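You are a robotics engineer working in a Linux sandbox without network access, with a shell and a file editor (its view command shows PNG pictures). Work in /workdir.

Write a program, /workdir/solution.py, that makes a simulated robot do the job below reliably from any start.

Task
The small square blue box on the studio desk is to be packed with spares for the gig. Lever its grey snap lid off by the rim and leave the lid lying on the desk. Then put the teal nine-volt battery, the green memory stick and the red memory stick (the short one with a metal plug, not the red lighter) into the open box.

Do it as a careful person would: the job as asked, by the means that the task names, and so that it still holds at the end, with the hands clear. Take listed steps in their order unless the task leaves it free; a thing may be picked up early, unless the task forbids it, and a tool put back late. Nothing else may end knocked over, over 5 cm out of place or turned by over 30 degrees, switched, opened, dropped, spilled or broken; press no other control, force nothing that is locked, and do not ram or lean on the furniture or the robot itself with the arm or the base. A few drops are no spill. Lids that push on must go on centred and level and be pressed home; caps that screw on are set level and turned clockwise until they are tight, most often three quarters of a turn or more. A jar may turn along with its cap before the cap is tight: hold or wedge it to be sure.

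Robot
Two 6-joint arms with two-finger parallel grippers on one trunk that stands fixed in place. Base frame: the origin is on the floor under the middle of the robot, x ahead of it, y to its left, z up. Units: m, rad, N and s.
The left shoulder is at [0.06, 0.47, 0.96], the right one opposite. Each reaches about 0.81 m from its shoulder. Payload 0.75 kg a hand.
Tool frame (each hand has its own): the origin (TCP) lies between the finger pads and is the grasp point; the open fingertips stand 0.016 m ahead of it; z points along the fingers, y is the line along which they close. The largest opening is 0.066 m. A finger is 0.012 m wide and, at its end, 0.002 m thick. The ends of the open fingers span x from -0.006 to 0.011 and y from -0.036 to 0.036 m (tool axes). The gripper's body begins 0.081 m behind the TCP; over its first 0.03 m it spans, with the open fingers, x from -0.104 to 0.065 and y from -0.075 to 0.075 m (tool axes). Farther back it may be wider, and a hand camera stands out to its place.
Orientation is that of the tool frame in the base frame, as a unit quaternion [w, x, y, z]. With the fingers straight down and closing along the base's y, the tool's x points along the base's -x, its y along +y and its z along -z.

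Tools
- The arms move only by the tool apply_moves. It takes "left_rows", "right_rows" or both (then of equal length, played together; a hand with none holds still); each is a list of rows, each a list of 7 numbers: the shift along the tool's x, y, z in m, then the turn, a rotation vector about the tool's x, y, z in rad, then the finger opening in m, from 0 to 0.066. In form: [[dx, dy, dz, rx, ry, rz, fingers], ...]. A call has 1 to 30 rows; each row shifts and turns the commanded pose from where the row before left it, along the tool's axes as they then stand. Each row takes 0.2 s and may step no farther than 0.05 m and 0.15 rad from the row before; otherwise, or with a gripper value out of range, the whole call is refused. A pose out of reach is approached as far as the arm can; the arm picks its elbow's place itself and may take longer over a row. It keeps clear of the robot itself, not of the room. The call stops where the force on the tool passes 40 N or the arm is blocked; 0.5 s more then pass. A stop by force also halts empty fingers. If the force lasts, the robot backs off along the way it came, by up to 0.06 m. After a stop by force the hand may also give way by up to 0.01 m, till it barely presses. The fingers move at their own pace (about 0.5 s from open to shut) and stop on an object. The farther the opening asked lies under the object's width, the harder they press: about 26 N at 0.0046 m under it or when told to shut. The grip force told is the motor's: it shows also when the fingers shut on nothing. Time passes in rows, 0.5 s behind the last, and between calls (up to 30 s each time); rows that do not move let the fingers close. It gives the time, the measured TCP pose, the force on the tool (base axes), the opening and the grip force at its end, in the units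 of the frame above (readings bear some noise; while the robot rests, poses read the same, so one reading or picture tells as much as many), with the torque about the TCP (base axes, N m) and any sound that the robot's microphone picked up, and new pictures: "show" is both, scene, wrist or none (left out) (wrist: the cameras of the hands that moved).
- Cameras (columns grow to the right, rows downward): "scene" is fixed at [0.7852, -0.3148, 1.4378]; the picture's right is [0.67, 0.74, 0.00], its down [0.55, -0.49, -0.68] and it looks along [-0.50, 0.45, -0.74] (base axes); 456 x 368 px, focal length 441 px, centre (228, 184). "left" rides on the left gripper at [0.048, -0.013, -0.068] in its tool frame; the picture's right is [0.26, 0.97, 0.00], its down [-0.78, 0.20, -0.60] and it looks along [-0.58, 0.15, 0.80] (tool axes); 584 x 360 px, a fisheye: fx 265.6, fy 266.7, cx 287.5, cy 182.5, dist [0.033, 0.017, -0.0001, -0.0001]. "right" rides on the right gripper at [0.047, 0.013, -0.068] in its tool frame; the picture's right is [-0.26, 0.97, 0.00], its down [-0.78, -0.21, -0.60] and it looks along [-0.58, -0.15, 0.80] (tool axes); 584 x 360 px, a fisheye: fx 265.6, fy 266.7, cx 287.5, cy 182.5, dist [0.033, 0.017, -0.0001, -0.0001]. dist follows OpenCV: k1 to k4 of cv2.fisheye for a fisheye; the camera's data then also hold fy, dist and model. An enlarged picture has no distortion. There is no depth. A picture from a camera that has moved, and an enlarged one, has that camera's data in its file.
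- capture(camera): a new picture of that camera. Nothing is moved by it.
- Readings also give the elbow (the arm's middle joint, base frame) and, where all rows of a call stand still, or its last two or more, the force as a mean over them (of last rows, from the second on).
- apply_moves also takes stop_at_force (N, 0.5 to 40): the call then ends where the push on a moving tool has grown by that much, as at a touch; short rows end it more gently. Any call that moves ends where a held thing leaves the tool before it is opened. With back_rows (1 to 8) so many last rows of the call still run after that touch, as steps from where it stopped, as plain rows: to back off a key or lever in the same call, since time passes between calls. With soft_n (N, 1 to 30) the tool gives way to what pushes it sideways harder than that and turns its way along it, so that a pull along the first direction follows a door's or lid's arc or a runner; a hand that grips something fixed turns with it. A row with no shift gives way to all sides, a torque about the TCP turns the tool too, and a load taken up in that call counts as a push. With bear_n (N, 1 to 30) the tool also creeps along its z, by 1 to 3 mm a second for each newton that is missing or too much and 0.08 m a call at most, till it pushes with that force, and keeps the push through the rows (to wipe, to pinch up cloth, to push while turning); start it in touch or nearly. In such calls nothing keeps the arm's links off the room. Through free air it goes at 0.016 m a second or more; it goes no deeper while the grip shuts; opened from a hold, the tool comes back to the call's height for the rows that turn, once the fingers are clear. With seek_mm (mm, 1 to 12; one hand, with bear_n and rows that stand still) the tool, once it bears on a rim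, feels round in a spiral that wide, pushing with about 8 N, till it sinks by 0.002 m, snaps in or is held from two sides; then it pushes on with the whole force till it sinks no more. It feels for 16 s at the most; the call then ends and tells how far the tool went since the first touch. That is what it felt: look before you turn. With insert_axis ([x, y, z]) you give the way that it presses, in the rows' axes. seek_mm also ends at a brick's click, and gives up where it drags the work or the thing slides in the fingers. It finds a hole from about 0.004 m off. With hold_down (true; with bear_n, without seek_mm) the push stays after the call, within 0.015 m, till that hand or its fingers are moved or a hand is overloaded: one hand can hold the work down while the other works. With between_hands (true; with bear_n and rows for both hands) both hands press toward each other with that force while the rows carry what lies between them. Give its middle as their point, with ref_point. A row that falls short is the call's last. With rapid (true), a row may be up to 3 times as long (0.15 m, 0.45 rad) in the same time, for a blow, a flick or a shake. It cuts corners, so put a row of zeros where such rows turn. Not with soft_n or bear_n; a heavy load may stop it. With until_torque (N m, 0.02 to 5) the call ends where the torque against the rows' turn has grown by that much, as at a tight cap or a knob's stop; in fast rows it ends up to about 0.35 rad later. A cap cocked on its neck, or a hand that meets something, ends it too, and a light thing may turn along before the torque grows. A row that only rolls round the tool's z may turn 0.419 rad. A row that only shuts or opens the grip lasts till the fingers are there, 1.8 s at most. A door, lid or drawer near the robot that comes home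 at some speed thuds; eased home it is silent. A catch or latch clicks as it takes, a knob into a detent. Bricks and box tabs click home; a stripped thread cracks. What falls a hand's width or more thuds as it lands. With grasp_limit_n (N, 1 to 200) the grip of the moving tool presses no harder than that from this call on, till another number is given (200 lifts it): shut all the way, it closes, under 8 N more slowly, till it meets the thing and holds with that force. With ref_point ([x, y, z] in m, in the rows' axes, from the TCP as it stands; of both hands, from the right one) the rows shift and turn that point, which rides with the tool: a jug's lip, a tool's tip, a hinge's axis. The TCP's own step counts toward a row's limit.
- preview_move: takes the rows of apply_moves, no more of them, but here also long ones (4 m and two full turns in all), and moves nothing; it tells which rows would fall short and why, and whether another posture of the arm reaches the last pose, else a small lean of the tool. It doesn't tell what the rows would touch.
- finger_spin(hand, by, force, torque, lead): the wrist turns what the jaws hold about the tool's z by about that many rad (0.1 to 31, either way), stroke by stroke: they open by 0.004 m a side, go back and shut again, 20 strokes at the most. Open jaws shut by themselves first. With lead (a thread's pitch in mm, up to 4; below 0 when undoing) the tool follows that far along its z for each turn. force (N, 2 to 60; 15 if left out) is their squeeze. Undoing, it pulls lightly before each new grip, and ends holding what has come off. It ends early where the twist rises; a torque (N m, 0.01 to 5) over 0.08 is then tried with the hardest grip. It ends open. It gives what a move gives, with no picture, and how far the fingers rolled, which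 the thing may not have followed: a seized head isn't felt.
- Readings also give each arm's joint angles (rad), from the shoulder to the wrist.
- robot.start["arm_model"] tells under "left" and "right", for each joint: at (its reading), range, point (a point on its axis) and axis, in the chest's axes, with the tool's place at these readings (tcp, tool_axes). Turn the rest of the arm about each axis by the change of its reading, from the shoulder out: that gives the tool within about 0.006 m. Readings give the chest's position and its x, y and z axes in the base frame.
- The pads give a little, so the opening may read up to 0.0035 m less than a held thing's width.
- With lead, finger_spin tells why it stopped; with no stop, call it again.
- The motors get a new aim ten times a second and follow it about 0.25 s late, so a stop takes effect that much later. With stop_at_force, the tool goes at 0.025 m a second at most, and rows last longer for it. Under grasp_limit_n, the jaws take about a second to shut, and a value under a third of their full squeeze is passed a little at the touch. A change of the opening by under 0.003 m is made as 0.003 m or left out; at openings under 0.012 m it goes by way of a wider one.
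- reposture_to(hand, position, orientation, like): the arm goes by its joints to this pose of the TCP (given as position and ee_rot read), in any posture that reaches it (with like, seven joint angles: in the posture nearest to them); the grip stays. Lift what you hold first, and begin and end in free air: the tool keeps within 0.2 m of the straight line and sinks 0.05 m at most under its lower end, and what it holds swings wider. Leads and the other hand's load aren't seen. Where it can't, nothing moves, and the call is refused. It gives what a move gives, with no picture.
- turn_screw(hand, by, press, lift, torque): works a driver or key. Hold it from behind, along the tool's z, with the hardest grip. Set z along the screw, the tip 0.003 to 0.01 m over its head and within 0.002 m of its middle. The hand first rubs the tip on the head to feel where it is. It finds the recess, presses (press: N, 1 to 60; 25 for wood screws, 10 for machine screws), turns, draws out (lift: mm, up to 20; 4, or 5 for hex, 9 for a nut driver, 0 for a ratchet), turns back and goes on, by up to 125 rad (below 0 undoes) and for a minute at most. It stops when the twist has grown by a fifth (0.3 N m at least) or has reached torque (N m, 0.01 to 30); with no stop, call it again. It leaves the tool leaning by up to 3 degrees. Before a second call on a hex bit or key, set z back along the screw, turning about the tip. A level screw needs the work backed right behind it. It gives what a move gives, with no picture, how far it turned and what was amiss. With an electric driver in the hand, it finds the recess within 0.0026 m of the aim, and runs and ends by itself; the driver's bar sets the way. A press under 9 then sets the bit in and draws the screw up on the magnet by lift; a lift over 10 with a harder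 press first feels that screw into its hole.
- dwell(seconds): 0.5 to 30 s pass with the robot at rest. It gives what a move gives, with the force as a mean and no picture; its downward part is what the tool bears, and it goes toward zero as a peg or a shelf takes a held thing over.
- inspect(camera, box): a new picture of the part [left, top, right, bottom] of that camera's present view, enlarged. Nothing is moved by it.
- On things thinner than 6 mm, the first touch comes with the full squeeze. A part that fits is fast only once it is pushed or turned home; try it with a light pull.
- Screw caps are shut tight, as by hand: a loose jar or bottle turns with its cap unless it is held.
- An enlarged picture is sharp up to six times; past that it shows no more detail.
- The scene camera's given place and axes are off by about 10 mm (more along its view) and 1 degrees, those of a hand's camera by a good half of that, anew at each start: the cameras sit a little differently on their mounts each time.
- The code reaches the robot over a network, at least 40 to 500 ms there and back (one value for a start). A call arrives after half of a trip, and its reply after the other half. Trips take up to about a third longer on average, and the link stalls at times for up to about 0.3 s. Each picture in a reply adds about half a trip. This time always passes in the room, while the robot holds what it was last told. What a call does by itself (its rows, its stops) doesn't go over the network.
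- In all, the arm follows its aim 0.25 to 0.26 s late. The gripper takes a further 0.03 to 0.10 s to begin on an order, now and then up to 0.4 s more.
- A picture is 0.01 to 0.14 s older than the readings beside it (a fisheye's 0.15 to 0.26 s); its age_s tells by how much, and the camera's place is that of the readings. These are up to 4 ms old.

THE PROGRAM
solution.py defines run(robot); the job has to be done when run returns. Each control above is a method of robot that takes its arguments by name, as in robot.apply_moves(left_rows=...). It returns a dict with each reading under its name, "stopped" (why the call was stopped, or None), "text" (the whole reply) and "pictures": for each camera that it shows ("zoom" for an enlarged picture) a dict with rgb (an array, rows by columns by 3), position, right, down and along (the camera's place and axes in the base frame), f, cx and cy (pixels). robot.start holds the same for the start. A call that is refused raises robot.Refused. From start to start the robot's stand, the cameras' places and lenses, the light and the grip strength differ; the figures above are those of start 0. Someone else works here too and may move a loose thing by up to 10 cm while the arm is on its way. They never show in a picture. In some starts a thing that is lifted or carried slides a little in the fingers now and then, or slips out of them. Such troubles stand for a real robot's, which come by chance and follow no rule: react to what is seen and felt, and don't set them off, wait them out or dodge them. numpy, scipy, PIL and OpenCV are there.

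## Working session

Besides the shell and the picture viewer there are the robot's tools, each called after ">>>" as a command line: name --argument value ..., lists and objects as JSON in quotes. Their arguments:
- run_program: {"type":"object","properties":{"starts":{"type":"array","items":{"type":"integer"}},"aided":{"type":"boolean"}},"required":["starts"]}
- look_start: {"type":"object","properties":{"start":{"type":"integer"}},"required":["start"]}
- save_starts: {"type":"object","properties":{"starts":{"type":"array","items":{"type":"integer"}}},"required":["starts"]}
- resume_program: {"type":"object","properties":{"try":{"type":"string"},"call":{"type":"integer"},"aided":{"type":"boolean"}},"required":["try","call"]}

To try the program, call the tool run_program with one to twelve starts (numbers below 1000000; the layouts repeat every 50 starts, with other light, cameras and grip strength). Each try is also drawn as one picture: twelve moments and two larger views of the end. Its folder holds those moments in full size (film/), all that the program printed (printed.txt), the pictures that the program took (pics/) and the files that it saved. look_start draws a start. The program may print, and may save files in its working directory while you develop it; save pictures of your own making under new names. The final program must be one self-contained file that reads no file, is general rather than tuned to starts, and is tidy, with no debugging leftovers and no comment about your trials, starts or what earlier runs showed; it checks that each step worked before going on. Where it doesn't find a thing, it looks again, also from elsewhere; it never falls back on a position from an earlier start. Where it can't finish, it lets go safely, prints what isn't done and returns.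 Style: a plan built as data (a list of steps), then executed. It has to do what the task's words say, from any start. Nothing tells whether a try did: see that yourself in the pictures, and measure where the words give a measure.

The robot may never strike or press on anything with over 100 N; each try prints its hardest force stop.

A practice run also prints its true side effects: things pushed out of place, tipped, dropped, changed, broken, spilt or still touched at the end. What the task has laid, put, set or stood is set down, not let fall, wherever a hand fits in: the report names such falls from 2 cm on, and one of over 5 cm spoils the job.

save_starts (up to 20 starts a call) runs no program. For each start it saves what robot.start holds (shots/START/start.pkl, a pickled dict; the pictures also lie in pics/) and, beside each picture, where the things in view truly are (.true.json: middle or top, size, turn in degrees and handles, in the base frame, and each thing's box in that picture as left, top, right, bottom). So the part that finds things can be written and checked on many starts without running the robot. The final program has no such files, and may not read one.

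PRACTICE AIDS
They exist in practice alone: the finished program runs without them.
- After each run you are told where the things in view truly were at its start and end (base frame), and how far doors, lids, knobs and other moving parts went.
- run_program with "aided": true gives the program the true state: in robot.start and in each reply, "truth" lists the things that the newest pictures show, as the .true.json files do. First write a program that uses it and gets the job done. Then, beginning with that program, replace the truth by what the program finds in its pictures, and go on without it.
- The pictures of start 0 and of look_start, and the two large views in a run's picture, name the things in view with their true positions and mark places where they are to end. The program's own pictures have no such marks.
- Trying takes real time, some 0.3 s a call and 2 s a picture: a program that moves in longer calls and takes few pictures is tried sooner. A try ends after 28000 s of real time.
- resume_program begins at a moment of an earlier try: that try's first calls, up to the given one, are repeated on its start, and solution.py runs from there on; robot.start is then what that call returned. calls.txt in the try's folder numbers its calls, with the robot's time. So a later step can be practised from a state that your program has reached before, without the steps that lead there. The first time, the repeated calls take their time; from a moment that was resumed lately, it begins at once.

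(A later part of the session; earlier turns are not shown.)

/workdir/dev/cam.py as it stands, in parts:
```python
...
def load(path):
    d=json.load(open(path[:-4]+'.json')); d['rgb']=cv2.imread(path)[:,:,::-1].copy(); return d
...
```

```bash
cd /workdir; cat dev/lab.py; cat dev/kin.py; cat solution.py; cat dev/tile.py dev/cam.py
```

```text
import numpy as np
from scipy.spatial.transform import Rotation as Rot
np.set_printoptions(precision=4,suppress=True,linewidth=200)
def R_of(q): return Rot.from_quat([q[1],q[2],q[3],q[0]]).as_matrix()
DOWN=np.array([[-1.,0,0],[0,1,0],[0,0,-1]])
def rv(v): return Rot.from_rotvec(v).as_matrix()
def Rz(d): return rv([0,0,np.radians(d)])
def frame(z,y):
    z=np.array(z,float); z/=np.linalg.norm(z); y=np.array(y,float); y-=z*(y@z); y/=np.linalg.norm(y)
    return np.c_[np.cross(y,z),y,z]
def aim(az,pitch,roll=0):
    """fingers point toward azimuth az, pitch below the horizon; roll 0: jaws level, camera below/behind"""
    return Rz(az)@rv([0,-np.radians(90-pitch),0])@DOWN@Rz(roll)
class Lab:
    def __init__(s,robot,cmd=None):
        s.r=robot; s.last=robot.start
        s.p={};s.R={};s.g={}
        for h in('left','right'): s.sync(h); s.g[h]=min(0.066,max(0,s.last[h+'_gripper_width']))
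        if cmd:
            for h,(p,R,g) in cmd.items(): s.p[h]=np.array(p);s.R[h]=np.array(R);s.g[h]=g
        s.n=0
    def sync(s,h): s.p[h]=np.array(s.last[h+'_position']); s.R[h]=R_of(s.last[h+'_ee_rot'])
    def truth(s,name):
        return [t for t in s.last.get('truth',[]) if t['name']==name]
    def go(s,tag='',step=0.04,turn=0.13,n=1,hold=0,show='none',**kw):
        goals={h:kw.pop(h) for h in('left','right') if h in kw}
        G={}
        for h,g in goals.items():
            p=np.array(g['p'],float) if 'p' in g else s.p[h]+np.array(g.get('d',[0,0,0.]))
            R=g.get('R',s.R[h]); G[h]=(p,R,g.get('g',s.g[h]))
            n=int(max(n,np.ceil(np.linalg.norm(p-s.p[h])/step),np.ceil(Rot.from_matrix(s.R[h].T@R).magnitude()/turn)))
        rows={}
        for h,(p,R1,g) in G.items():
            w=Rot.from_matrix(s.R[h].T@R1).as_rotvec()/n; R=s.R[h].copy(); L=[]
            for i in range(n):
                L.append([float(x) for x in list(R.T@((p-s.p[h])/n))+list(w)+[g]]); R=R@rv(w)
            rows[h+'_rows']=L+[[0,0,0,0,0,0,g]]*hold
            s.p[h],s.R[h],s.g[h]=p,R1,g
        N=n+hold
        for i in range(0,N,30):
            a={k:v[i:i+30] for k,v in rows.items()}
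            if show!='none' and i+30>=N: a['show']=show
            s.last=r=s.r.apply_moves(**a,**kw); s.n+=1
            if any('out of reach' in k for k in r): r['stopped']=r['stopped'] or 'reach'
            if r['stopped']: break
        s.report(tag,list(G))
        import pickle; pickle.dump(dict(tag=tag,n=s.n,p=dict(s.p),R=dict(s.R),r={k:v for k,v in r.items() if k!='pictures'}),open('log.pkl','ab'))
        if r['stopped']:
            for h in G: s.sync(h)
        return r
    def report(s,tag,hs):
        r=s.last
        print(f"[{s.n}] {tag} t={r['time']}",'STOP '+str(r['stopped']) if r['stopped'] else '',[l for l in r['text'].split('\n') if 'reach' in l or not any(l.startswith(k) for k in('left','right','chest','time'))] or '')
        for h in hs:
            e=Rot.from_matrix(R_of(r[h+'_ee_rot'])@s.R[h].T).as_rotvec(degrees=True)
            print(f"    {h[0]} p={np.array(r[h+'_position'])} lag={np.round(1000*(np.array(r[h+'_position'])-s.p[h]),1)} rot={np.round(e,1)} F={r[h+'_ft_force']} w={r[h+'_gripper_width']} ff={r[h+'_finger_force']}")
        if r.get('pictures'):
            print('    '+' | '.join(f"{t['name'][9:]} {t['centre']} yaw {t['yaw']} tilt {t['tilt']}" for t in r.get('truth',[]) if t['name'].startswith('ear')))
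    def zoom(s,cam,box):
        s.n+=1; return s.r.inspect(camera=cam,box=box)
    def cap(s,cam):
        s.n+=1; return s.r.capture(camera=cam)

import vis
from vis import pose,inv,View,SHUT,Shape,BODY,LID
import cv2
class Lab2(Lab):
    def __init__(s,robot,state=None):
        Lab.__init__(s,robot)
        s.E={h:np.eye(3) for h in s.p}; s.dp={h:np.zeros(3) for h in s.p}; s.cam={}
        s.k=0
        if state:
            import pickle; d=pickle.load(open(state,'rb'))
            for k,v in d.items(): setattr(s,k,v)
        else: s.box=s.true_box(s.last)
    def save(s):
        import pickle; pickle.dump({k:getattr(s,k) for k in('p','R','g','E','dp','cam','box','n')},open(f'state{s.n}.pkl','wb'))
    def true_box(s,r):
        t=[t for t in r.get('truth',[]) if t['name']=='ear plug box']
        if not t: return s.box
        t=t[0]; return pose(Rz((t['yaw']+45)%90-45),[t['centre'][0],t['centre'][1],0.75])
    def calib(s):
        V={h:[(View(s.r.start['pictures'][h]),0.066)] for h in s.p}
        b=s.box[:3,3]
        r=s.go('cal',left=dict(p=b+[-0.05,0.08,0.2],R=DOWN,g=0.045),right=dict(p=b+[-0.03,-0.25,0.2],R=DOWN,g=0.045),hold=3,show='wrist')
        for h in s.p:
            V[h].append((View(r['pictures'][h]),r[h+'_gripper_width'])); s.cam[h],q=vis.calibrate(V[h],vis.nominal(h)); print(h,s.cam[h][:3,3]-vis.nominal(h)[:3,3],q)
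        pass
    def read(s,h,r=None):
        r=r or s.last; return pose(R_of(r[h+'_ee_rot']),r[h+'_position'])
    def true(s,h):
        T=s.read(h); return pose(s.E[h]@T[:3,:3],T[:3,3]+s.dp[h])
    def see(s,h,r=None,shape=SHUT,shift=24,follow=True):
        if r is None: r=s.last
        v=View(r['pictures'][h])
        if follow: s.box=s.true_box(r)
        w=s.last[h+'_gripper_width']
        T,q,n=vis.fit(v,s.cam[h],shape,inv(s.true(h))@s.box,w,shift=shift)
        H=s.box@inv(T); Rd=s.read(h)
        if q>0.55 and n>45 and np.linalg.norm(H[:3,3]-Rd[:3,3])<0.018: s.E[h]=H[:3,:3]@Rd[:3,:3].T; s.dp[h]=H[:3,3]-Rd[:3,3]
        print(f"    see {h} q={q:.2f}/{n} inbox={np.round(inv(T)[:3,3]*1e3,1)} dp={np.round((H[:3,3]-Rd[:3,3])*1e3,1)} E={np.round(Rot.from_matrix(H[:3,:3]@Rd[:3,:3].T).as_rotvec(degrees=True),1)}")
        cv2.imwrite(f'see{s.n:03d}{h[0]}.png',vis.overlay(v,s.cam[h],[(shape,T)],w))
    def goal(s,h,p,R,g=None,comp=False,tip=True):
        """p: fingertip middle in box frame"""
        if tip: p=np.array(p,float)-R@np.array([0.0027,0,0.016])
        G=s.box@pose(R,p); d=dict(p=G[:3,3]-s.dp[h],R=s.E[h].T@G[:3,:3])
        if comp:
            d['p']=d['p']+s.p[h]-s.read(h)[:3,3]
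        if g is not None: d['g']=g
        return d
    def to(s,tag,see=True,comp=False,**kw):
        hs=[h for h in('left','right') if h in kw]
        for h in hs: kw[h]=s.goal(h,*kw[h],comp=comp)
        kw.setdefault('hold',2); kw.setdefault('show','wrist' if see else 'none')
        r=s.go(tag,**kw)
        if see:
            for h in hs: s.see(h,r)
        return r
def brief(r,i=''):
    f=lambda h:f"{h[0]} {np.round(np.array(r[h+'_position'])*1e3,1)} F={r[h+'_ft_force']} w={r[h+'_gripper_width']*1e3:.1f} ff={r[h+'_finger_force']}"
    print(i,f('left'),f('right'),r.get('heard') or '',r['stopped'] or '')
    if r.get('pictures'): print('      '+' | '.join(f"{t['name'][9:]} {t['centre']} yaw {t['yaw']} tilt {t['tilt']}" for t in r.get('truth',[]) if t['name'].startswith('ear')))
def low(R,w,y,z,x=0):
    up=R[:,1]*np.sign(R[2,1]); return (np.array([x,y,z])+up*w/2,R,w)
def wallsof():
    a,b,h=.035,.033,.042
    return [([-a,-a,0],[a,-b,h]),([-a,b,0],[a,a,h]),([-a,-a,0],[-b,a,h]),([b,-a,0],[a,a,h])]
OPEN=Shape(wallsof())
import numpy as np,pickle
from scipy.spatial.transform import Rotation as Rot
J6=[0,1,3,4,5,6]
class Kin:
    def __init__(s,start,h):
        m=start['arm_model'][h]; c=np.array(start['chest position'])
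        s.at=np.array(m['at'])[J6]; s.pt=np.array(m['point'])[J6]+c; s.ax=np.array(m['axis'])[J6]; s.ax/=np.linalg.norm(s.ax,axis=1)[:,None]
        s.range=np.array(m['range'])[J6]; s.p=np.array(m['tcp'])+c; u,_,v=np.linalg.svd(np.array(m['tool_axes']).T); s.R=u@v
    def fk(s,q):
        R=np.eye(3);t=np.zeros(3);A=[];P=[]
        for i in range(6):
            A.append(R@s.ax[i]);P.append(R@s.pt[i]+t)
            Q=Rot.from_rotvec(s.ax[i]*(q[i]-s.at[i])).as_matrix(); t=t+R@(s.pt[i]-Q@s.pt[i]); R=R@Q
        p=R@s.p+t; A=np.array(A);P=np.array(P)
        return p,R@s.R,np.vstack([np.cross(A,p-P).T,A.T])
    def ik(s,p,R,q):
        q=q.copy()
        for _ in range(60):
            a,B,J=s.fk(q); e=np.r_[p-a,Rot.from_matrix(R@B.T).as_rotvec()]
            if abs(e).max()<1e-6: break
            d=np.linalg.solve(J.T@J+1e-6*np.eye(6),J.T@e); q+=d/max(1,abs(d).max()/.3)
        return q,abs(e).max()
def logs(f):
    o=[];f=open(f,'rb')
    while True:
        try:o.append(pickle.load(f))
        except EOFError: return o
import sys; sys.path.insert(0,'/workdir/dev')
from lab import *
def run(robot):
    L=Lab2(robot,'/workdir/runs/021_start5/state27.pkl')
    tr={}
    for t in robot.start['truth']:
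        n=t['name']
        if n=='memory stick': n='red' if t['centre'][0]<0.47 else 'green'
        tr[n]=np.array(t['centre'])
    L.box=L.true_box(robot.start)
    def show(r): print('    ',[(t['name'][:6],t['centre'],t['yaw'],t['tilt']) for t in r['truth'] if t['name'][:4] in('nine','memo') or t['name']=='ear plug box'])
    tipc=np.array([0.0078,0,0.016])
    for name,H,W,g,pg,zc in(('nine volt battery',.017,.026,.010,90,.024),('green',.008,.018,.008,75,.030),('red',.008,.018,.008,75,.038)):
        Rg=aim(0,pg); c=tr[name]; off=np.array([g,0,-H/2+0.002])-Rg@tipc; tcp=c+off-L.dp['right']*[1,1,1]
        R=L.E['right'].T@Rg if 0 else Rg
        L.go('look',right=dict(p=tcp-Rg[:,2]*0.10+[-0.01,0,0],R=R,g=W+0.026),hold=2,show='wrist')
        L.go('pre',right=dict(p=tcp-Rg[:,2]*0.04),hold=2,show='wrist')
        lag=L.read('right')[:3,3]-L.p['right']
        L.go('down',right=dict(p=tcp-lag),step=0.012,hold=1,show='wrist')
        L.go('shut',right=dict(g=0),show='wrist')
        L.go('up',right=dict(d=[0,0,0.07]),step=0.02,hold=1,show='wrist')
        Rp=aim(70,60); Ri=Rp@Rg.T; P=np.array([0.001,-0.002,zc])+Ri@off
        to=lambda tag,d,**k:L.go(tag,right=L.goal('right',P+d,Rp,tip=False,comp=k.pop('comp',False)),hold=2,show=k.pop('show','wrist'),**k)
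        r=to('hover',-Rp[:,2]*0.09+[0,0,0.01]); L.see('right',r,shape=OPEN)
        r=to('hover',-Rp[:,2]*0.05+[0,0,0.01],comp=True); L.see('right',r,shape=OPEN)
        r=to('in',0,comp=True,step=0.01,show='both'); show(r)
        r=L.go('open',right=dict(g=W+0.006),hold=2,show='both'); show(r)
        r=L.go('out',right=dict(d=-Rp[:,2]*0.07+[0,0,0.03]),step=0.015,hold=2,show='both'); show(r)
        L.see('right',r,shape=OPEN)
import sys,cv2,numpy as np
out=sys.argv[1]; cols=int(sys.argv[2]); fs=sys.argv[3:]
ims=[cv2.imread(f) for f in fs]
h=max(i.shape[0] for i in ims); w=max(i.shape[1] for i in ims)
T=[]
for f,i in zip(fs,ims):
    c=np.zeros((h,w,3),np.uint8); c[:i.shape[0],:i.shape[1]]=i
    cv2.putText(c,f.split('/')[-1][:-4],(4,14),0,0.5,(0,255,255),1); T.append(c)
while len(T)%cols: T.append(T[0]*0)
cv2.imwrite(out,np.vstack([np.hstack(T[i:i+cols]) for i in range(0,len(T),cols)]))
import numpy as np, json, cv2, pickle
from scipy.spatial.transform import Rotation as Rot
def R_of(q): return Rot.from_quat([q[1],q[2],q[3],q[0]]).as_matrix()
def load(path):
    d=json.load(open(path[:-4]+'.json')); d['rgb']=cv2.imread(path)[:,:,::-1].copy(); return d
def camR(d):
    M=np.array([d['right'],d['down'],d['along']],float).T
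    U,_,V=np.linalg.svd(M); return U@V
def proj_c(d,X):
    X=np.atleast_2d(X); f=d['f']; fy=d.get('fy',f)
    if d.get('model')=='fisheye':
        r=np.hypot(X[:,0],X[:,1])+1e-12; t=np.arctan2(r,X[:,2]); k=d['dist']
        td=t*(1+k[0]*t**2+k[1]*t**4+k[2]*t**6+k[3]*t**8)
        return np.c_[d['cx']+f*td*X[:,0]/r,d['cy']+fy*td*X[:,1]/r]
    if 'dist' in d: print('other dist',d['dist'],d.get('model'))
    return np.c_[d['cx']+f*X[:,0]/X[:,2],d['cy']+fy*X[:,1]/X[:,2]]
def proj(d,P): return proj_c(d,(np.atleast_2d(P)-np.array(d['position']))@camR(d))
def box_edges(c,size,yaw):
    R=Rot.from_euler('z',yaw,degrees=True).as_matrix(); s=np.array(size)/2
    V=np.array([[a,b,e] for a in(-1,1) for b in(-1,1) for e in(-1,1)])*s@R.T+c
    return [(V[i],V[j]) for i in range(8) for j in range(i) if bin(i^j).count('1')==1]
def draw(d,things,scale=2):
    im=cv2.resize(d['rgb'][:,:,::-1],None,fx=scale,fy=scale,interpolation=cv2.INTER_CUBIC)
    for t in things:
        if 'size' not in t or t['name'] not in('ear plug box','ear plug box lid','nine volt battery','memory stick'): continue
        for a,b in box_edges(np.array(t['centre']),t['size'],t['yaw']):
            uv=(proj(d,np.linspace(a,b,8))+0.5)*scale-0.5
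            cv2.polylines(im,[np.round(uv*8).astype(np.int32)],False,(0,255,0),1,cv2.LINE_AA,3)
    return im
```

```bash
cd /workdir; python3 dev/tile.py viz/t.png 3 shots/0/pics/000_scene.png shots/0/pics/000_left.png shots/0/pics/000_right.png shots/7/pics/000_scene.png shots/7/pics/000_left.png shots/7/pics/000_right.png shots/8/pics/000_scene.png shots/8/pics/000_left.png shots/8/pics/000_right.png; cat shots/0/pics/000_scene.true.json | python3 -c "
import json,sys
d=json.load(sys.stdin)
print(type(d))
for t in (d if isinstance(d,list) else d.get('things',d)): print(t)
"; ls runs/019_start5 runs/019_start5/pics runs/022_start5 runs/022_start5/pics
```

```text
<class 'dict'>
{'name': 'ear plug box', 'centre': [0.49, 0.08, 0.771], 'size': [0.07, 0.07, 0.042], 'yaw': -90.0, 'tilt': 0, 'foot_top_z': [0.75, 0.792], 'box': [255, 225, 309, 260]}
{'name': 'nine volt battery', 'centre': [0.53, -0.14, 0.792], 'size': [0.026, 0.045, 0.017], 'yaw': -90.0, 'tilt': 0, 'foot_top_z': [0.783, 0.8], 'box': [188, 298, 218, 333]}
{'name': 'memory stick', 'centre': [0.476, -0.08, 0.787], 'size': [0.018, 0.052, 0.008], 'yaw': -90.0, 'tilt': 0, 'foot_top_z': [0.783, 0.791], 'box': [197, 259, 223, 284]}
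{'name': 'memory stick', 'centre': [0.566, -0.07, 0.787], 'size': [0.018, 0.052, 0.008], 'yaw': -90.0, 'tilt': 0, 'foot_top_z': [0.783, 0.791], 'box': [237, 290, 265, 319]}
{'name': 'ear plug box lid', 'centre': [0.49, 0.08, 0.803], 'size': [0.072, 0.072, 0.022], 'yaw': -90.0, 'tilt': 0, 'foot_top_z': [0.792, 0.814], 'box': [255, 197, 312, 248]}
{'name': 'laptop lid', 'centre': [0.526, -0.191, 0.78], 'handles': [[0.419, -0.199, 0.779]], 'moves': 'turns', 'axis': [-0.07, 1.0, 0.0], 'pivot': [0.64, -0.183, 0.776], 'now': -0.0, 'shut_open': [0.0, 103.0], 'box': [47, 236, 295, 368]}
{'name': 'laptop', 'centre': [0.533, -0.191, 0.761], 'size': [0.325, 0.227, 0.022], 'yaw': -86.0, 'tilt': 0, 'foot_top_z': [0.75, 0.772], 'box': [257, 315, 299, 368]}
{'name': 'white adapter lead', 'centre': [0.565, 0.027, 0.759], 'corners': [[0.612, 0.085, 0.755], [0.612, 0.085, 0.755], [0.52, -0.016, 0.762], [0.521, -0.029, 0.762]], 'top_z': 0.762, 'box': [253, 271, 334, 284]}
{'name': 'usb plug', 'centre': [0.566, 0.02, 0.754], 'size': [0.025, 0.011, 0.008], 'yaw': 80.0, 'tilt': 0, 'foot_top_z': [0.75, 0.758], 'box': [281, 277, 295, 288]}
{'name': 'jack plug', 'centre': [0.622, 0.006, 0.754], 'size': [0.025, 0.008, 0.008], 'yaw': 13.0, 'tilt': 3, 'foot_top_z': [0.75, 0.759], 'box': [300, 305, 314, 316]}
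{'name': 'video adapter', 'centre': [0.62, 0.115, 0.755], 'size': [0.062, 0.022, 0.011], 'yaw': 76.0, 'tilt': 0, 'foot_top_z': [0.75, 0.761], 'box': [330, 259, 364, 283]}
{'name': 'usb plug', 'centre': [0.674, -0.019, 0.754], 'size': [0.025, 0.011, 0.008], 'yaw': 38.0, 'tilt': 1, 'foot_top_z': [0.75, 0.758], 'box': [313, 339, 329, 348]}
{'name': 'loose usb cable', 'centre': [0.66, 0.131, 0.755], 'corners': [[0.704, 0.202, 0.752], [0.683, 0.254, 0.754], [0.568, 0.032, 0.754], [0.568, 0.032, 0.754]], 'top_z': 0.765, 'box': [294, 250, 423, 304]}
{'name': 'kick fader', 'centre': [0.464, -0.498, 0.815], 'handles': [[0.464, -0.498, 0.816]], 'moves': 'slides', 'axis': [0.99, 0.0, 0.16], 'now': -0.0, 'shut_open': [0.0, 0.08]}
runs/019_start5:
calls.txt
film
film.png
log.pkl
pics
printed.txt
see002l.png
see002r.png
see003l.png
see003r.png
see004l.png
see004r.png
see005l.png
see005r.png
solution.py
state10.pkl
state5.pkl

runs/019_start5/pics:
000_left.json
000_left.png
000_right.json
000_right.png
000_scene.json
000_scene.png
001_left.json
001_left.png
001_right.json
001_right.png
002_left.json
002_left.png
002_right.json
002_right.png
004_left.json
004_left.png
004_right.json
004_right.png
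005_left.json
005_left.png
005_right.json
005_right.png
006_left.json
006_left.png
006_right.json
006_right.png
006_scene.json
006_scene.png
008_scene.json
008_scene.png
010_scene.json
010_scene.png
011_left.json
011_left.png
011_right.json
011_right.png
011_scene.json
011_scene.png

runs/022_start5:
calls.txt
film
film.png
log.pkl
pics
printed.txt
see033r.png
see034r.png
see037r.png
see043r.png
see044r.png
see047r.png
see053r.png
see054r.png
see057r.png
solution.py

runs/022_start5/pics:
038_left.json
038_left.png
038_scene.json
038_scene.png
039_right.json
039_right.png
040_right.json
040_right.png
041_right.json
041_right.png
043_right.json
043_right.png
044_right.json
044_right.png
045_right.json
045_right.png
047_right.json
047_right.png
048_right.json
048_right.png
048_scene.json
048_scene.png
049_right.json
049_right.png
049_scene.json
049_scene.png
050_right.json
050_right.png
050_scene.json
050_scene.png
051_right.json
051_right.png
052_right.json
052_right.png
053_right.json
053_right.png
055_right.json
055_right.png
056_right.json
056_right.png
057_right.json
057_right.png
059_right.json
059_right.png
060_right.json
060_right.png
060_scene.json
060_scene.png
061_right.json
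061_right.png
061_scene.json
061_scene.png
062_right.json
062_right.png
062_scene.json
062_scene.png
063_right.json
063_right.png
064_right.json
064_right.png
065_right.json
065_right.png
067_right.json
067_right.png
068_right.json
068_right.png
069_right.json
069_right.png
071_right.json
071_right.png
072_right.json
072_right.png
072_scene.json
072_scene.png
073_right.json
073_right.png
073_scene.json
073_scene.png
074_right.json
074_right.png
074_scene.json
074_scene.png
```

View /workdir/viz/t.png

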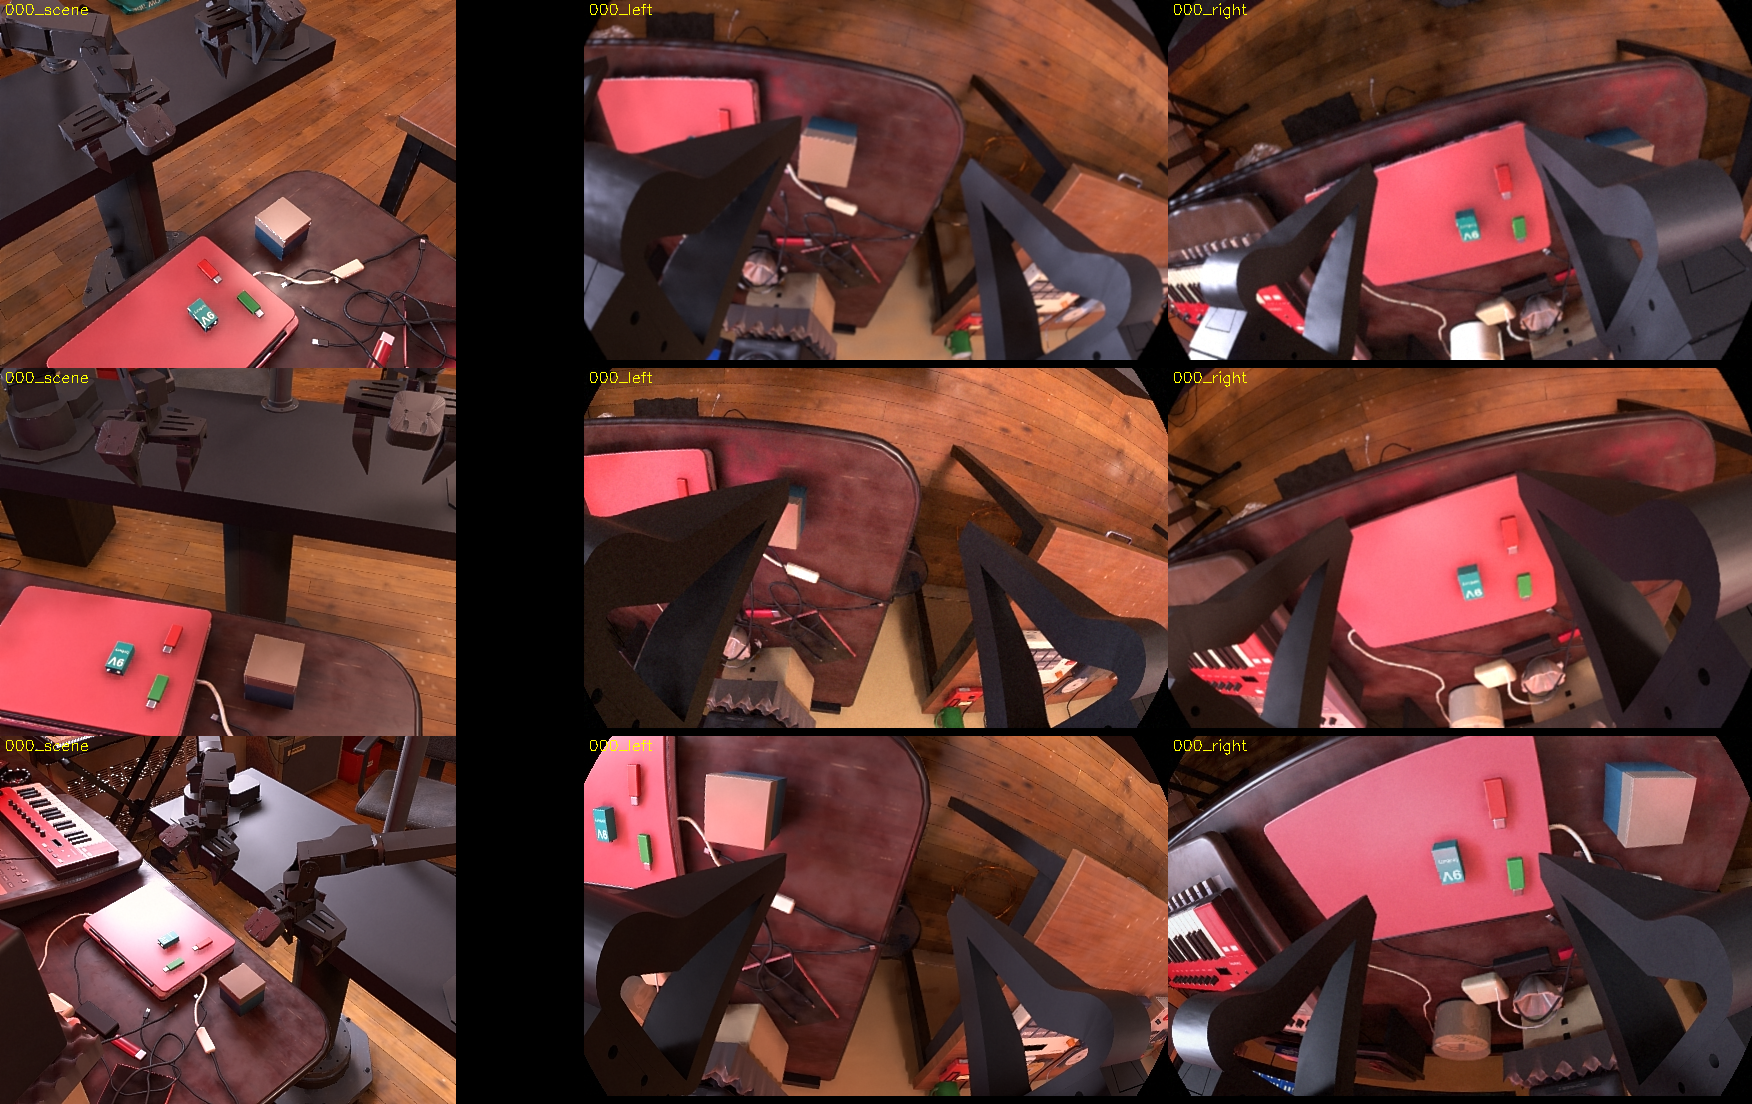

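```bash
cd /workdir; for r in 019 020 021; do echo == $r; cat runs/${r}_start5/solution.py; cat runs/${r}_start5/printed.txt | cut -c1-220; done
```

```text
== 019
import sys; sys.path.insert(0,'/workdir/dev')
from lab import *
def run(robot):
    L=Lab2(robot); L.calib()
    RL=aim(-90,32,-90); RR=aim(90,40,90)
    lt=lambda y,z:low(RL,0.045,y,z)
    rt=lambda y,z:low(RR,0.018,y,z)
    L.to('over',left=lt(0.085,0.11),right=rt(-0.075,0.12))
    L.to('over',left=lt(0.065,0.06),right=rt(-0.06,0.08),comp=True)
    L.to('down',left=lt(0.048,0.039),right=rt(-0.044,0.060),comp=True)
    L.to('near',left=lt(0.038,0.037),right=rt(-0.039,0.048),comp=True,show='both')
    L.save()
    L.report=lambda *a:None
    for i in range(12):
        a=0.002
        r=L.go('push',right=dict(d=[-0.5*a,a,0]),left=dict(d=[-0.4*a,-a,0]),show='scene' if i%2 else 'none')
        brief(r,i)
        if r.get('heard'): break
    brief(L.go('look',right={},left={},show='both'))
    L.save()
[1] cal t=2.0  
    l p=[0.3897 0.1586 0.9569] lag=[-0.3 -1.4  6.9] rot=[-0.3 -0.3  0.2] F=[0.8, -2.4, 5.9] w=0.045 ff=0.0
    r p=[ 0.4092 -0.1687  0.9586] lag=[-0.8  1.3  8.6] rot=[ 0.7 -0.7 -0.2] F=[2.2, 2.8, 6.3] w=0.045 ff=0.0
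    box [0.44, 0.08, 0.771] yaw -90.0 tilt 0 | box lid [0.44, 0.08, 0.803] yaw -90.0 tilt 0
left [-0.0103  0.0011  0.0067] 0.9513888888888888
right [-0.0039 -0.003  -0.0075] 0.9166666666666666
[2] over t=5.4  
    l p=[0.4443 0.165  0.8939] lag=[ 1.6 -1.6  6.3] rot=[-0.1 -0.8 -0.1] F=[3.1, -2.7, 5.8] w=0.045 ff=0.1
    r p=[ 0.4419 -0.0034  0.8902] lag=[-0.8 -1.9  3. ] rot=[0.1 0.4 0. ] F=[-14.6, -12.8, 3.5] w=0.018 ff=0.1
    box [0.44, 0.08, 0.771] yaw -90.0 tilt 0 | box lid [0.44, 0.08, 0.803] yaw -90.0 tilt 0
    see left q=0.94/124 inbox=[  9.3  89.3 148.1] dp=[5.  4.3 4.2] E=[-1.8 -0.8  1. ]
    see right q=0.74/110 inbox=[ -4.1 -80.6 136.7] dp=[-6.   2.8 -3.5] E=[-2.1 -2.5  3.4]
[3] over t=7.1  
    l p=[0.4328 0.1444 0.8297] lag=[-3.3  0.4  2.7] rot=[-0.1  0.3  0.1] F=[-12.3, 6.8, 5.7] w=0.045 ff=0.0
    r p=[0.4493 0.0103 0.8513] lag=[-0.2 -2.3  3.6] rot=[-0.2  0.2 -0.2] F=[-12.1, -12.8, 5.5] w=0.018 ff=0.0
    box [0.44, 0.08, 0.771] yaw -90.0 tilt 0 | box lid [0.44, 0.08, 0.803] yaw -90.0 tilt 0
    see left q=0.90/137 inbox=[-0.5 68.3 83.4] dp=[6.7 3.9 3.7] E=[-1.6 -0.4  0.5]
    see right q=0.62/80 inbox=[  3.7 -66.1  97. ] dp=[-5.6  3.6 -4.3] E=[-1.7 -1.6  4.2]
[4] down t=8.6  
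    l p=[0.4375 0.1264 0.8137] lag=[-1.8  1.1  3.6] rot=[-0.1  0.4  0.1] F=[-12.0, 7.3, 6.6] w=0.045 ff=0.0
    r p=[0.4483 0.027  0.8322] lag=[-0.2 -1.2  4.3] rot=[-0.3  0.1  0.1] F=[-12.9, -13.7, 5.6] w=0.018 ff=0.1
    box [0.44, 0.08, 0.771] yaw -90.0 tilt 0 | box lid [0.44, 0.08, 0.803] yaw -90.0 tilt 0
    see left q=0.96/104 inbox=[ 3.  50.6 66.8] dp=[5.5 4.2 3.1] E=[-1.5 -1.   1.4]
    see right q=0.55/73 inbox=[  3.6 -49.1  77.9] dp=[-4.7  3.9 -4.3] E=[-1.6 -1.3  5.1]
[5] near t=10.0  
    l p=[0.4382 0.1152 0.8107] lag=[-0.8  0.9  2.8] rot=[-0.4  0.   0.3] F=[-13.7, 6.6, 5.8] w=0.045 ff=0.2
    r p=[0.4495 0.0308 0.8222] lag=[ 1.1 -1.3  7. ] rot=[ 0.   0.1 -0. ] F=[-12.3, -12.6, 7.4] w=0.018 ff=0.7
    box [0.44, 0.08, 0.771] yaw -90.0 tilt 0 | box lid [0.44, 0.08, 0.803] yaw -90.0 tilt 0
    see left q=0.95/95 inbox=[ 3.9 39.2 64. ] dp=[5.7 4.  3.3] E=[-1.6 -1.   1.2]
    see right q=0.58/70 inbox=[  4.7 -45.4  67.6] dp=[-4.8  3.8 -4.6] E=[-1.7 -0.7  5.7]
0 l [437.6 114.1 810.9] F=[-10.0, 6.2, 6.0] w=45.0 ff=0.4 r [449.   33.2 822.1] F=[-13.7, -13.4, 7.9] w=18.0 ff=0.4  
1 l [437.4 113.6 810.9] F=[-11.7, 10.4, 6.9] w=45.3 ff=0.3 r [448.9  33.9 821.9] F=[-13.1, -15.3, 6.5] w=18.3 ff=1.2  
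      box [0.44, 0.08, 0.771] yaw -90.0 tilt 0 | box lid [0.44, 0.08, 0.803] yaw -90.0 tilt 0
2 l [437.9 113.5 810.5] F=[-9.8, 10.5, 6.3] w=45.3 ff=0.5 r [449.2  34.  821.8] F=[-13.5, -17.1, 7.2] w=18.3 ff=1.3  
3 l [434.8 108.1 809.5] F=[-9.1, 6.1, 5.8] w=45.0 ff=0.1 r [446.8  40.2 822.9] F=[-4.2, -6.1, 4.4] w=18.6 ff=0.1 pop 
      box [0.445, 0.075, 0.771] yaw -90.0 tilt 0 | box lid [0.446, 0.087, 0.803] yaw -92.0 tilt 0
 l [434.7 107.8 809.6] F=[-7.0, 5.5, 4.4] w=45.0 ff=0.5 r [446.4  40.2 821.5] F=[-6.4, -6.6, 5.6] w=18.6 ff=0.1  
      box [0.445, 0.075, 0.771] yaw -90.0 tilt 0 | box lid [0.446, 0.086, 0.803] yaw -91.0 tilt 0
== 020
import sys; sys.path.insert(0,'/workdir/dev')
from lab import *
def run(robot):
    L=Lab2(robot,'/workdir/runs/019_start5/state10.pkl')
    L.report=lambda *a:None
    brief(L.go('',right=dict(d=[0,-0.03,0.05]),left={},show='both'),'back')
    for g in(0.036,0.030,0.024,0.018):
        brief(L.go('',left=dict(g=g),hold=2,show='both'),g)
    for i in range(4):
        brief(L.go('',left=dict(d=[0,0,0.02]),step=0.01,show='both'),'up')
    L.save()
back l [434.7 107.3 809.8] F=[-5.6, 3.8, 4.0] w=45.0 ff=0.1 r [442.8  10.9 847.5] F=[13.3, 12.6, -9.4] w=17.7 ff=0.1  
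      box [0.442, 0.069, 0.771] yaw -89.0 tilt 0 | box lid [0.443, 0.081, 0.803] yaw -90.0 tilt 0
0.036 l [434.5 107.  809.9] F=[-8.5, 5.1, 5.0] w=36.0 ff=0.0 r [442.7  10.6 847.7] F=[13.6, 11.8, -8.3] w=17.7 ff=0.0  
      box [0.442, 0.069, 0.771] yaw -89.0 tilt 0 | box lid [0.443, 0.079, 0.804] yaw -90.0 tilt 2
0.03 l [434.7 106.8 810. ] F=[-8.9, 4.9, 4.1] w=30.1 ff=1.2 r [442.6  10.4 847.9] F=[12.3, 11.1, -8.3] w=17.7 ff=0.1  
      box [0.442, 0.069, 0.771] yaw -89.0 tilt 0 | box lid [0.443, 0.077, 0.806] yaw -90.0 tilt 4
0.024 l [435.1 106.  810.8] F=[-2.5, 3.9, 3.5] w=28.2 ff=28.4 r [442.3  10.4 848. ] F=[11.1, 10.6, -8.3] w=17.7 ff=0.1  
      box [0.443, 0.069, 0.772] yaw -89.0 tilt 1 | box lid [0.443, 0.076, 0.806] yaw -89.0 tilt 5
0.018 l [435.2 105.8 811. ] F=[-1.9, 3.3, 2.9] w=28.2 ff=28.2 r [442.3  10.2 848.3] F=[10.5, 9.5, -7.6] w=17.7 ff=0.0  
      box [0.443, 0.069, 0.772] yaw -89.0 tilt 2 | box lid [0.444, 0.075, 0.806] yaw -89.0 tilt 5
up l [434.1 106.  820.2] F=[8.0, -5.1, -5.3] w=25.1 ff=26.3 r [442.4   9.9 848.7] F=[9.2, 10.3, -6.6] w=17.7 ff=0.1  
      box [0.442, 0.07, 0.771] yaw -88.0 tilt 0 | box lid [0.443, 0.074, 0.811] yaw -88.0 tilt 14
up l [433.  106.5 834.6] F=[12.0, -7.1, -8.8] w=20.8 ff=17.4 r [442.4   9.8 849.1] F=[9.3, 8.5, -8.1] w=17.7 ff=0.1  
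      box [0.441, 0.079, 0.771] yaw -87.0 tilt 0 | box lid [0.441, 0.079, 0.82] yaw -88.0 tilt 29
up l [433.5 106.8 854.2] F=[10.8, -7.0, -8.9] w=20.8 ff=18.1 r [442.3   9.9 849.1] F=[8.4, 8.2, -6.1] w=17.7 ff=0.0  
      box [0.441, 0.079, 0.771] yaw -87.0 tilt 0 | box lid [0.442, 0.079, 0.839] yaw -88.0 tilt 29
up l [432.6 107.1 872.6] F=[4.1, -3.1, -8.9] w=20.8 ff=17.6 r [442.4   9.9 849.4] F=[8.8, 7.3, -6.4] w=17.7 ff=0.0  
      box [0.441, 0.079, 0.771] yaw -87.0 tilt 0 | box lid [0.44, 0.08, 0.858] yaw -88.0 tilt 30
== 021
import sys; sys.path.insert(0,'/workdir/dev')
from lab import *
def run(robot):
    L=Lab2(robot,'/workdir/runs/020_start5/state19.pkl')
    L.report=lambda *a:None
    p=np.array(L.last['left_position'])
    brief(L.go('',left=dict(p=p+[0,0.105,0]),right=dict(d=[0,-0.1,0.08]),step=0.02,show='both'),'over')
    brief(L.go('',left=dict(p=p+[0,0.105,-0.084]),step=0.012,show='both'),'touch')
    brief(L.go('',left=dict(g=0.03),hold=1,show='both'),'open')
    brief(L.go('',left=dict(g=0.05,d=[0,0,-0.008]),n=3,show='both'),'open')
    brief(L.go('',left=dict(d=[0,0,-0.008]),n=2,show='both'),'lower')
    brief(L.go('',left=dict(d=[0,0.015,0.003]),n=2,show='both'),'out')
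    brief(L.go('',left=dict(d=[0,0.02,0.02]),n=2,show='both'),'out')
    brief(L.go('',left=dict(d=[0,0.03,0.1]),show='both'),'away')
    L.save()
over l [432.  209.5 863.9] F=[14.8, -4.8, -9.0] w=20.8 ff=17.2 r [445.1 -87.5 934.2] F=[16.1, 10.3, -4.6] w=17.7 ff=0.2  
      box [0.441, 0.079, 0.771] yaw -87.0 tilt 0 | box lid [0.44, 0.182, 0.85] yaw -87.0 tilt 29
touch l [428.1 210.5 793.4] F=[-12.4, 4.2, 8.1] w=20.5 ff=17.1 r [444.9 -88.7 934.2] F=[13.5, 10.5, -5.0] w=17.7 ff=0.1  
      box [0.441, 0.079, 0.771] yaw -87.0 tilt 0 | box lid [0.438, 0.183, 0.778] yaw -87.0 tilt 29
open l [428.2 210.5 793. ] F=[-2.1, 1.0, 0.4] w=30.7 ff=0.0 r [444.7 -88.9 934.3] F=[11.7, 8.6, -5.1] w=17.7 ff=0.0  
      box [0.441, 0.079, 0.771] yaw -87.0 tilt 0 | box lid [0.438, 0.184, 0.776] yaw -87.0 tilt 26
open l [430.8 210.2 786.6] F=[-9.4, 3.5, 7.4] w=49.6 ff=0.0 r [444.6 -89.1 934.4] F=[12.0, 8.2, -5.6] w=17.7 ff=0.0  
      box [0.441, 0.079, 0.771] yaw -87.0 tilt 0 | box lid [0.439, 0.188, 0.769] yaw -89.0 tilt 13
lower l [429.5 210.6 778.3] F=[-11.8, 3.9, 7.9] w=49.6 ff=0.1 r [444.6 -89.2 934.5] F=[11.1, 7.1, -5.3] w=17.7 ff=0.0  
      box [0.441, 0.079, 0.771] yaw -87.0 tilt 0 | box lid [0.438, 0.189, 0.765] yaw -89.0 tilt 7
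out l [433.3 222.6 778.3] F=[8.4, -3.0, -2.4] w=49.6 ff=0.0 r [444.4 -88.9 934.5] F=[11.0, 6.9, -4.6] w=17.7 ff=0.0  
      box [0.441, 0.079, 0.771] yaw -87.0 tilt 0 | box lid [0.44, 0.193, 0.763] yaw -91.0 tilt 4
out l [430.  244.2 787.3] F=[13.4, -3.8, -11.5] w=49.6 ff=0.0 r [444.3 -89.  934.7] F=[10.3, 6.8, -6.4] w=17.7 ff=0.1  
      box [0.441, 0.079, 0.771] yaw -87.0 tilt 0 | box lid [0.439, 0.192, 0.761] yaw -90.0 tilt 0
away l [430.2 274.6 886.5] F=[9.1, -2.1, -7.3] w=49.6 ff=0.2 r [444.3 -89.1 934.9] F=[9.6, 7.2, -5.3] w=17.7 ff=0.0  
      box [0.441, 0.079, 0.771] yaw -87.0 tilt 0 | box lid [0.439, 0.192, 0.761] yaw -90.0 tilt 0
```

```bash
cd /workdir; python3 dev/tile.py viz/t.png 3 runs/019_start5/see002l.png runs/019_start5/see003l.png runs/019_start5/see005l.png runs/019_start5/see002r.png runs/019_start5/see003r.png runs/019_start5/see005r.png runs/022_start5/pics/039_right.png runs/022_start5/pics/040_right.png runs/022_start5/pics/041_right.png runs/022_start5/see033r.png runs/022_start5/see034r.png runs/022_start5/see037r.png
```

```text
(no output)
```

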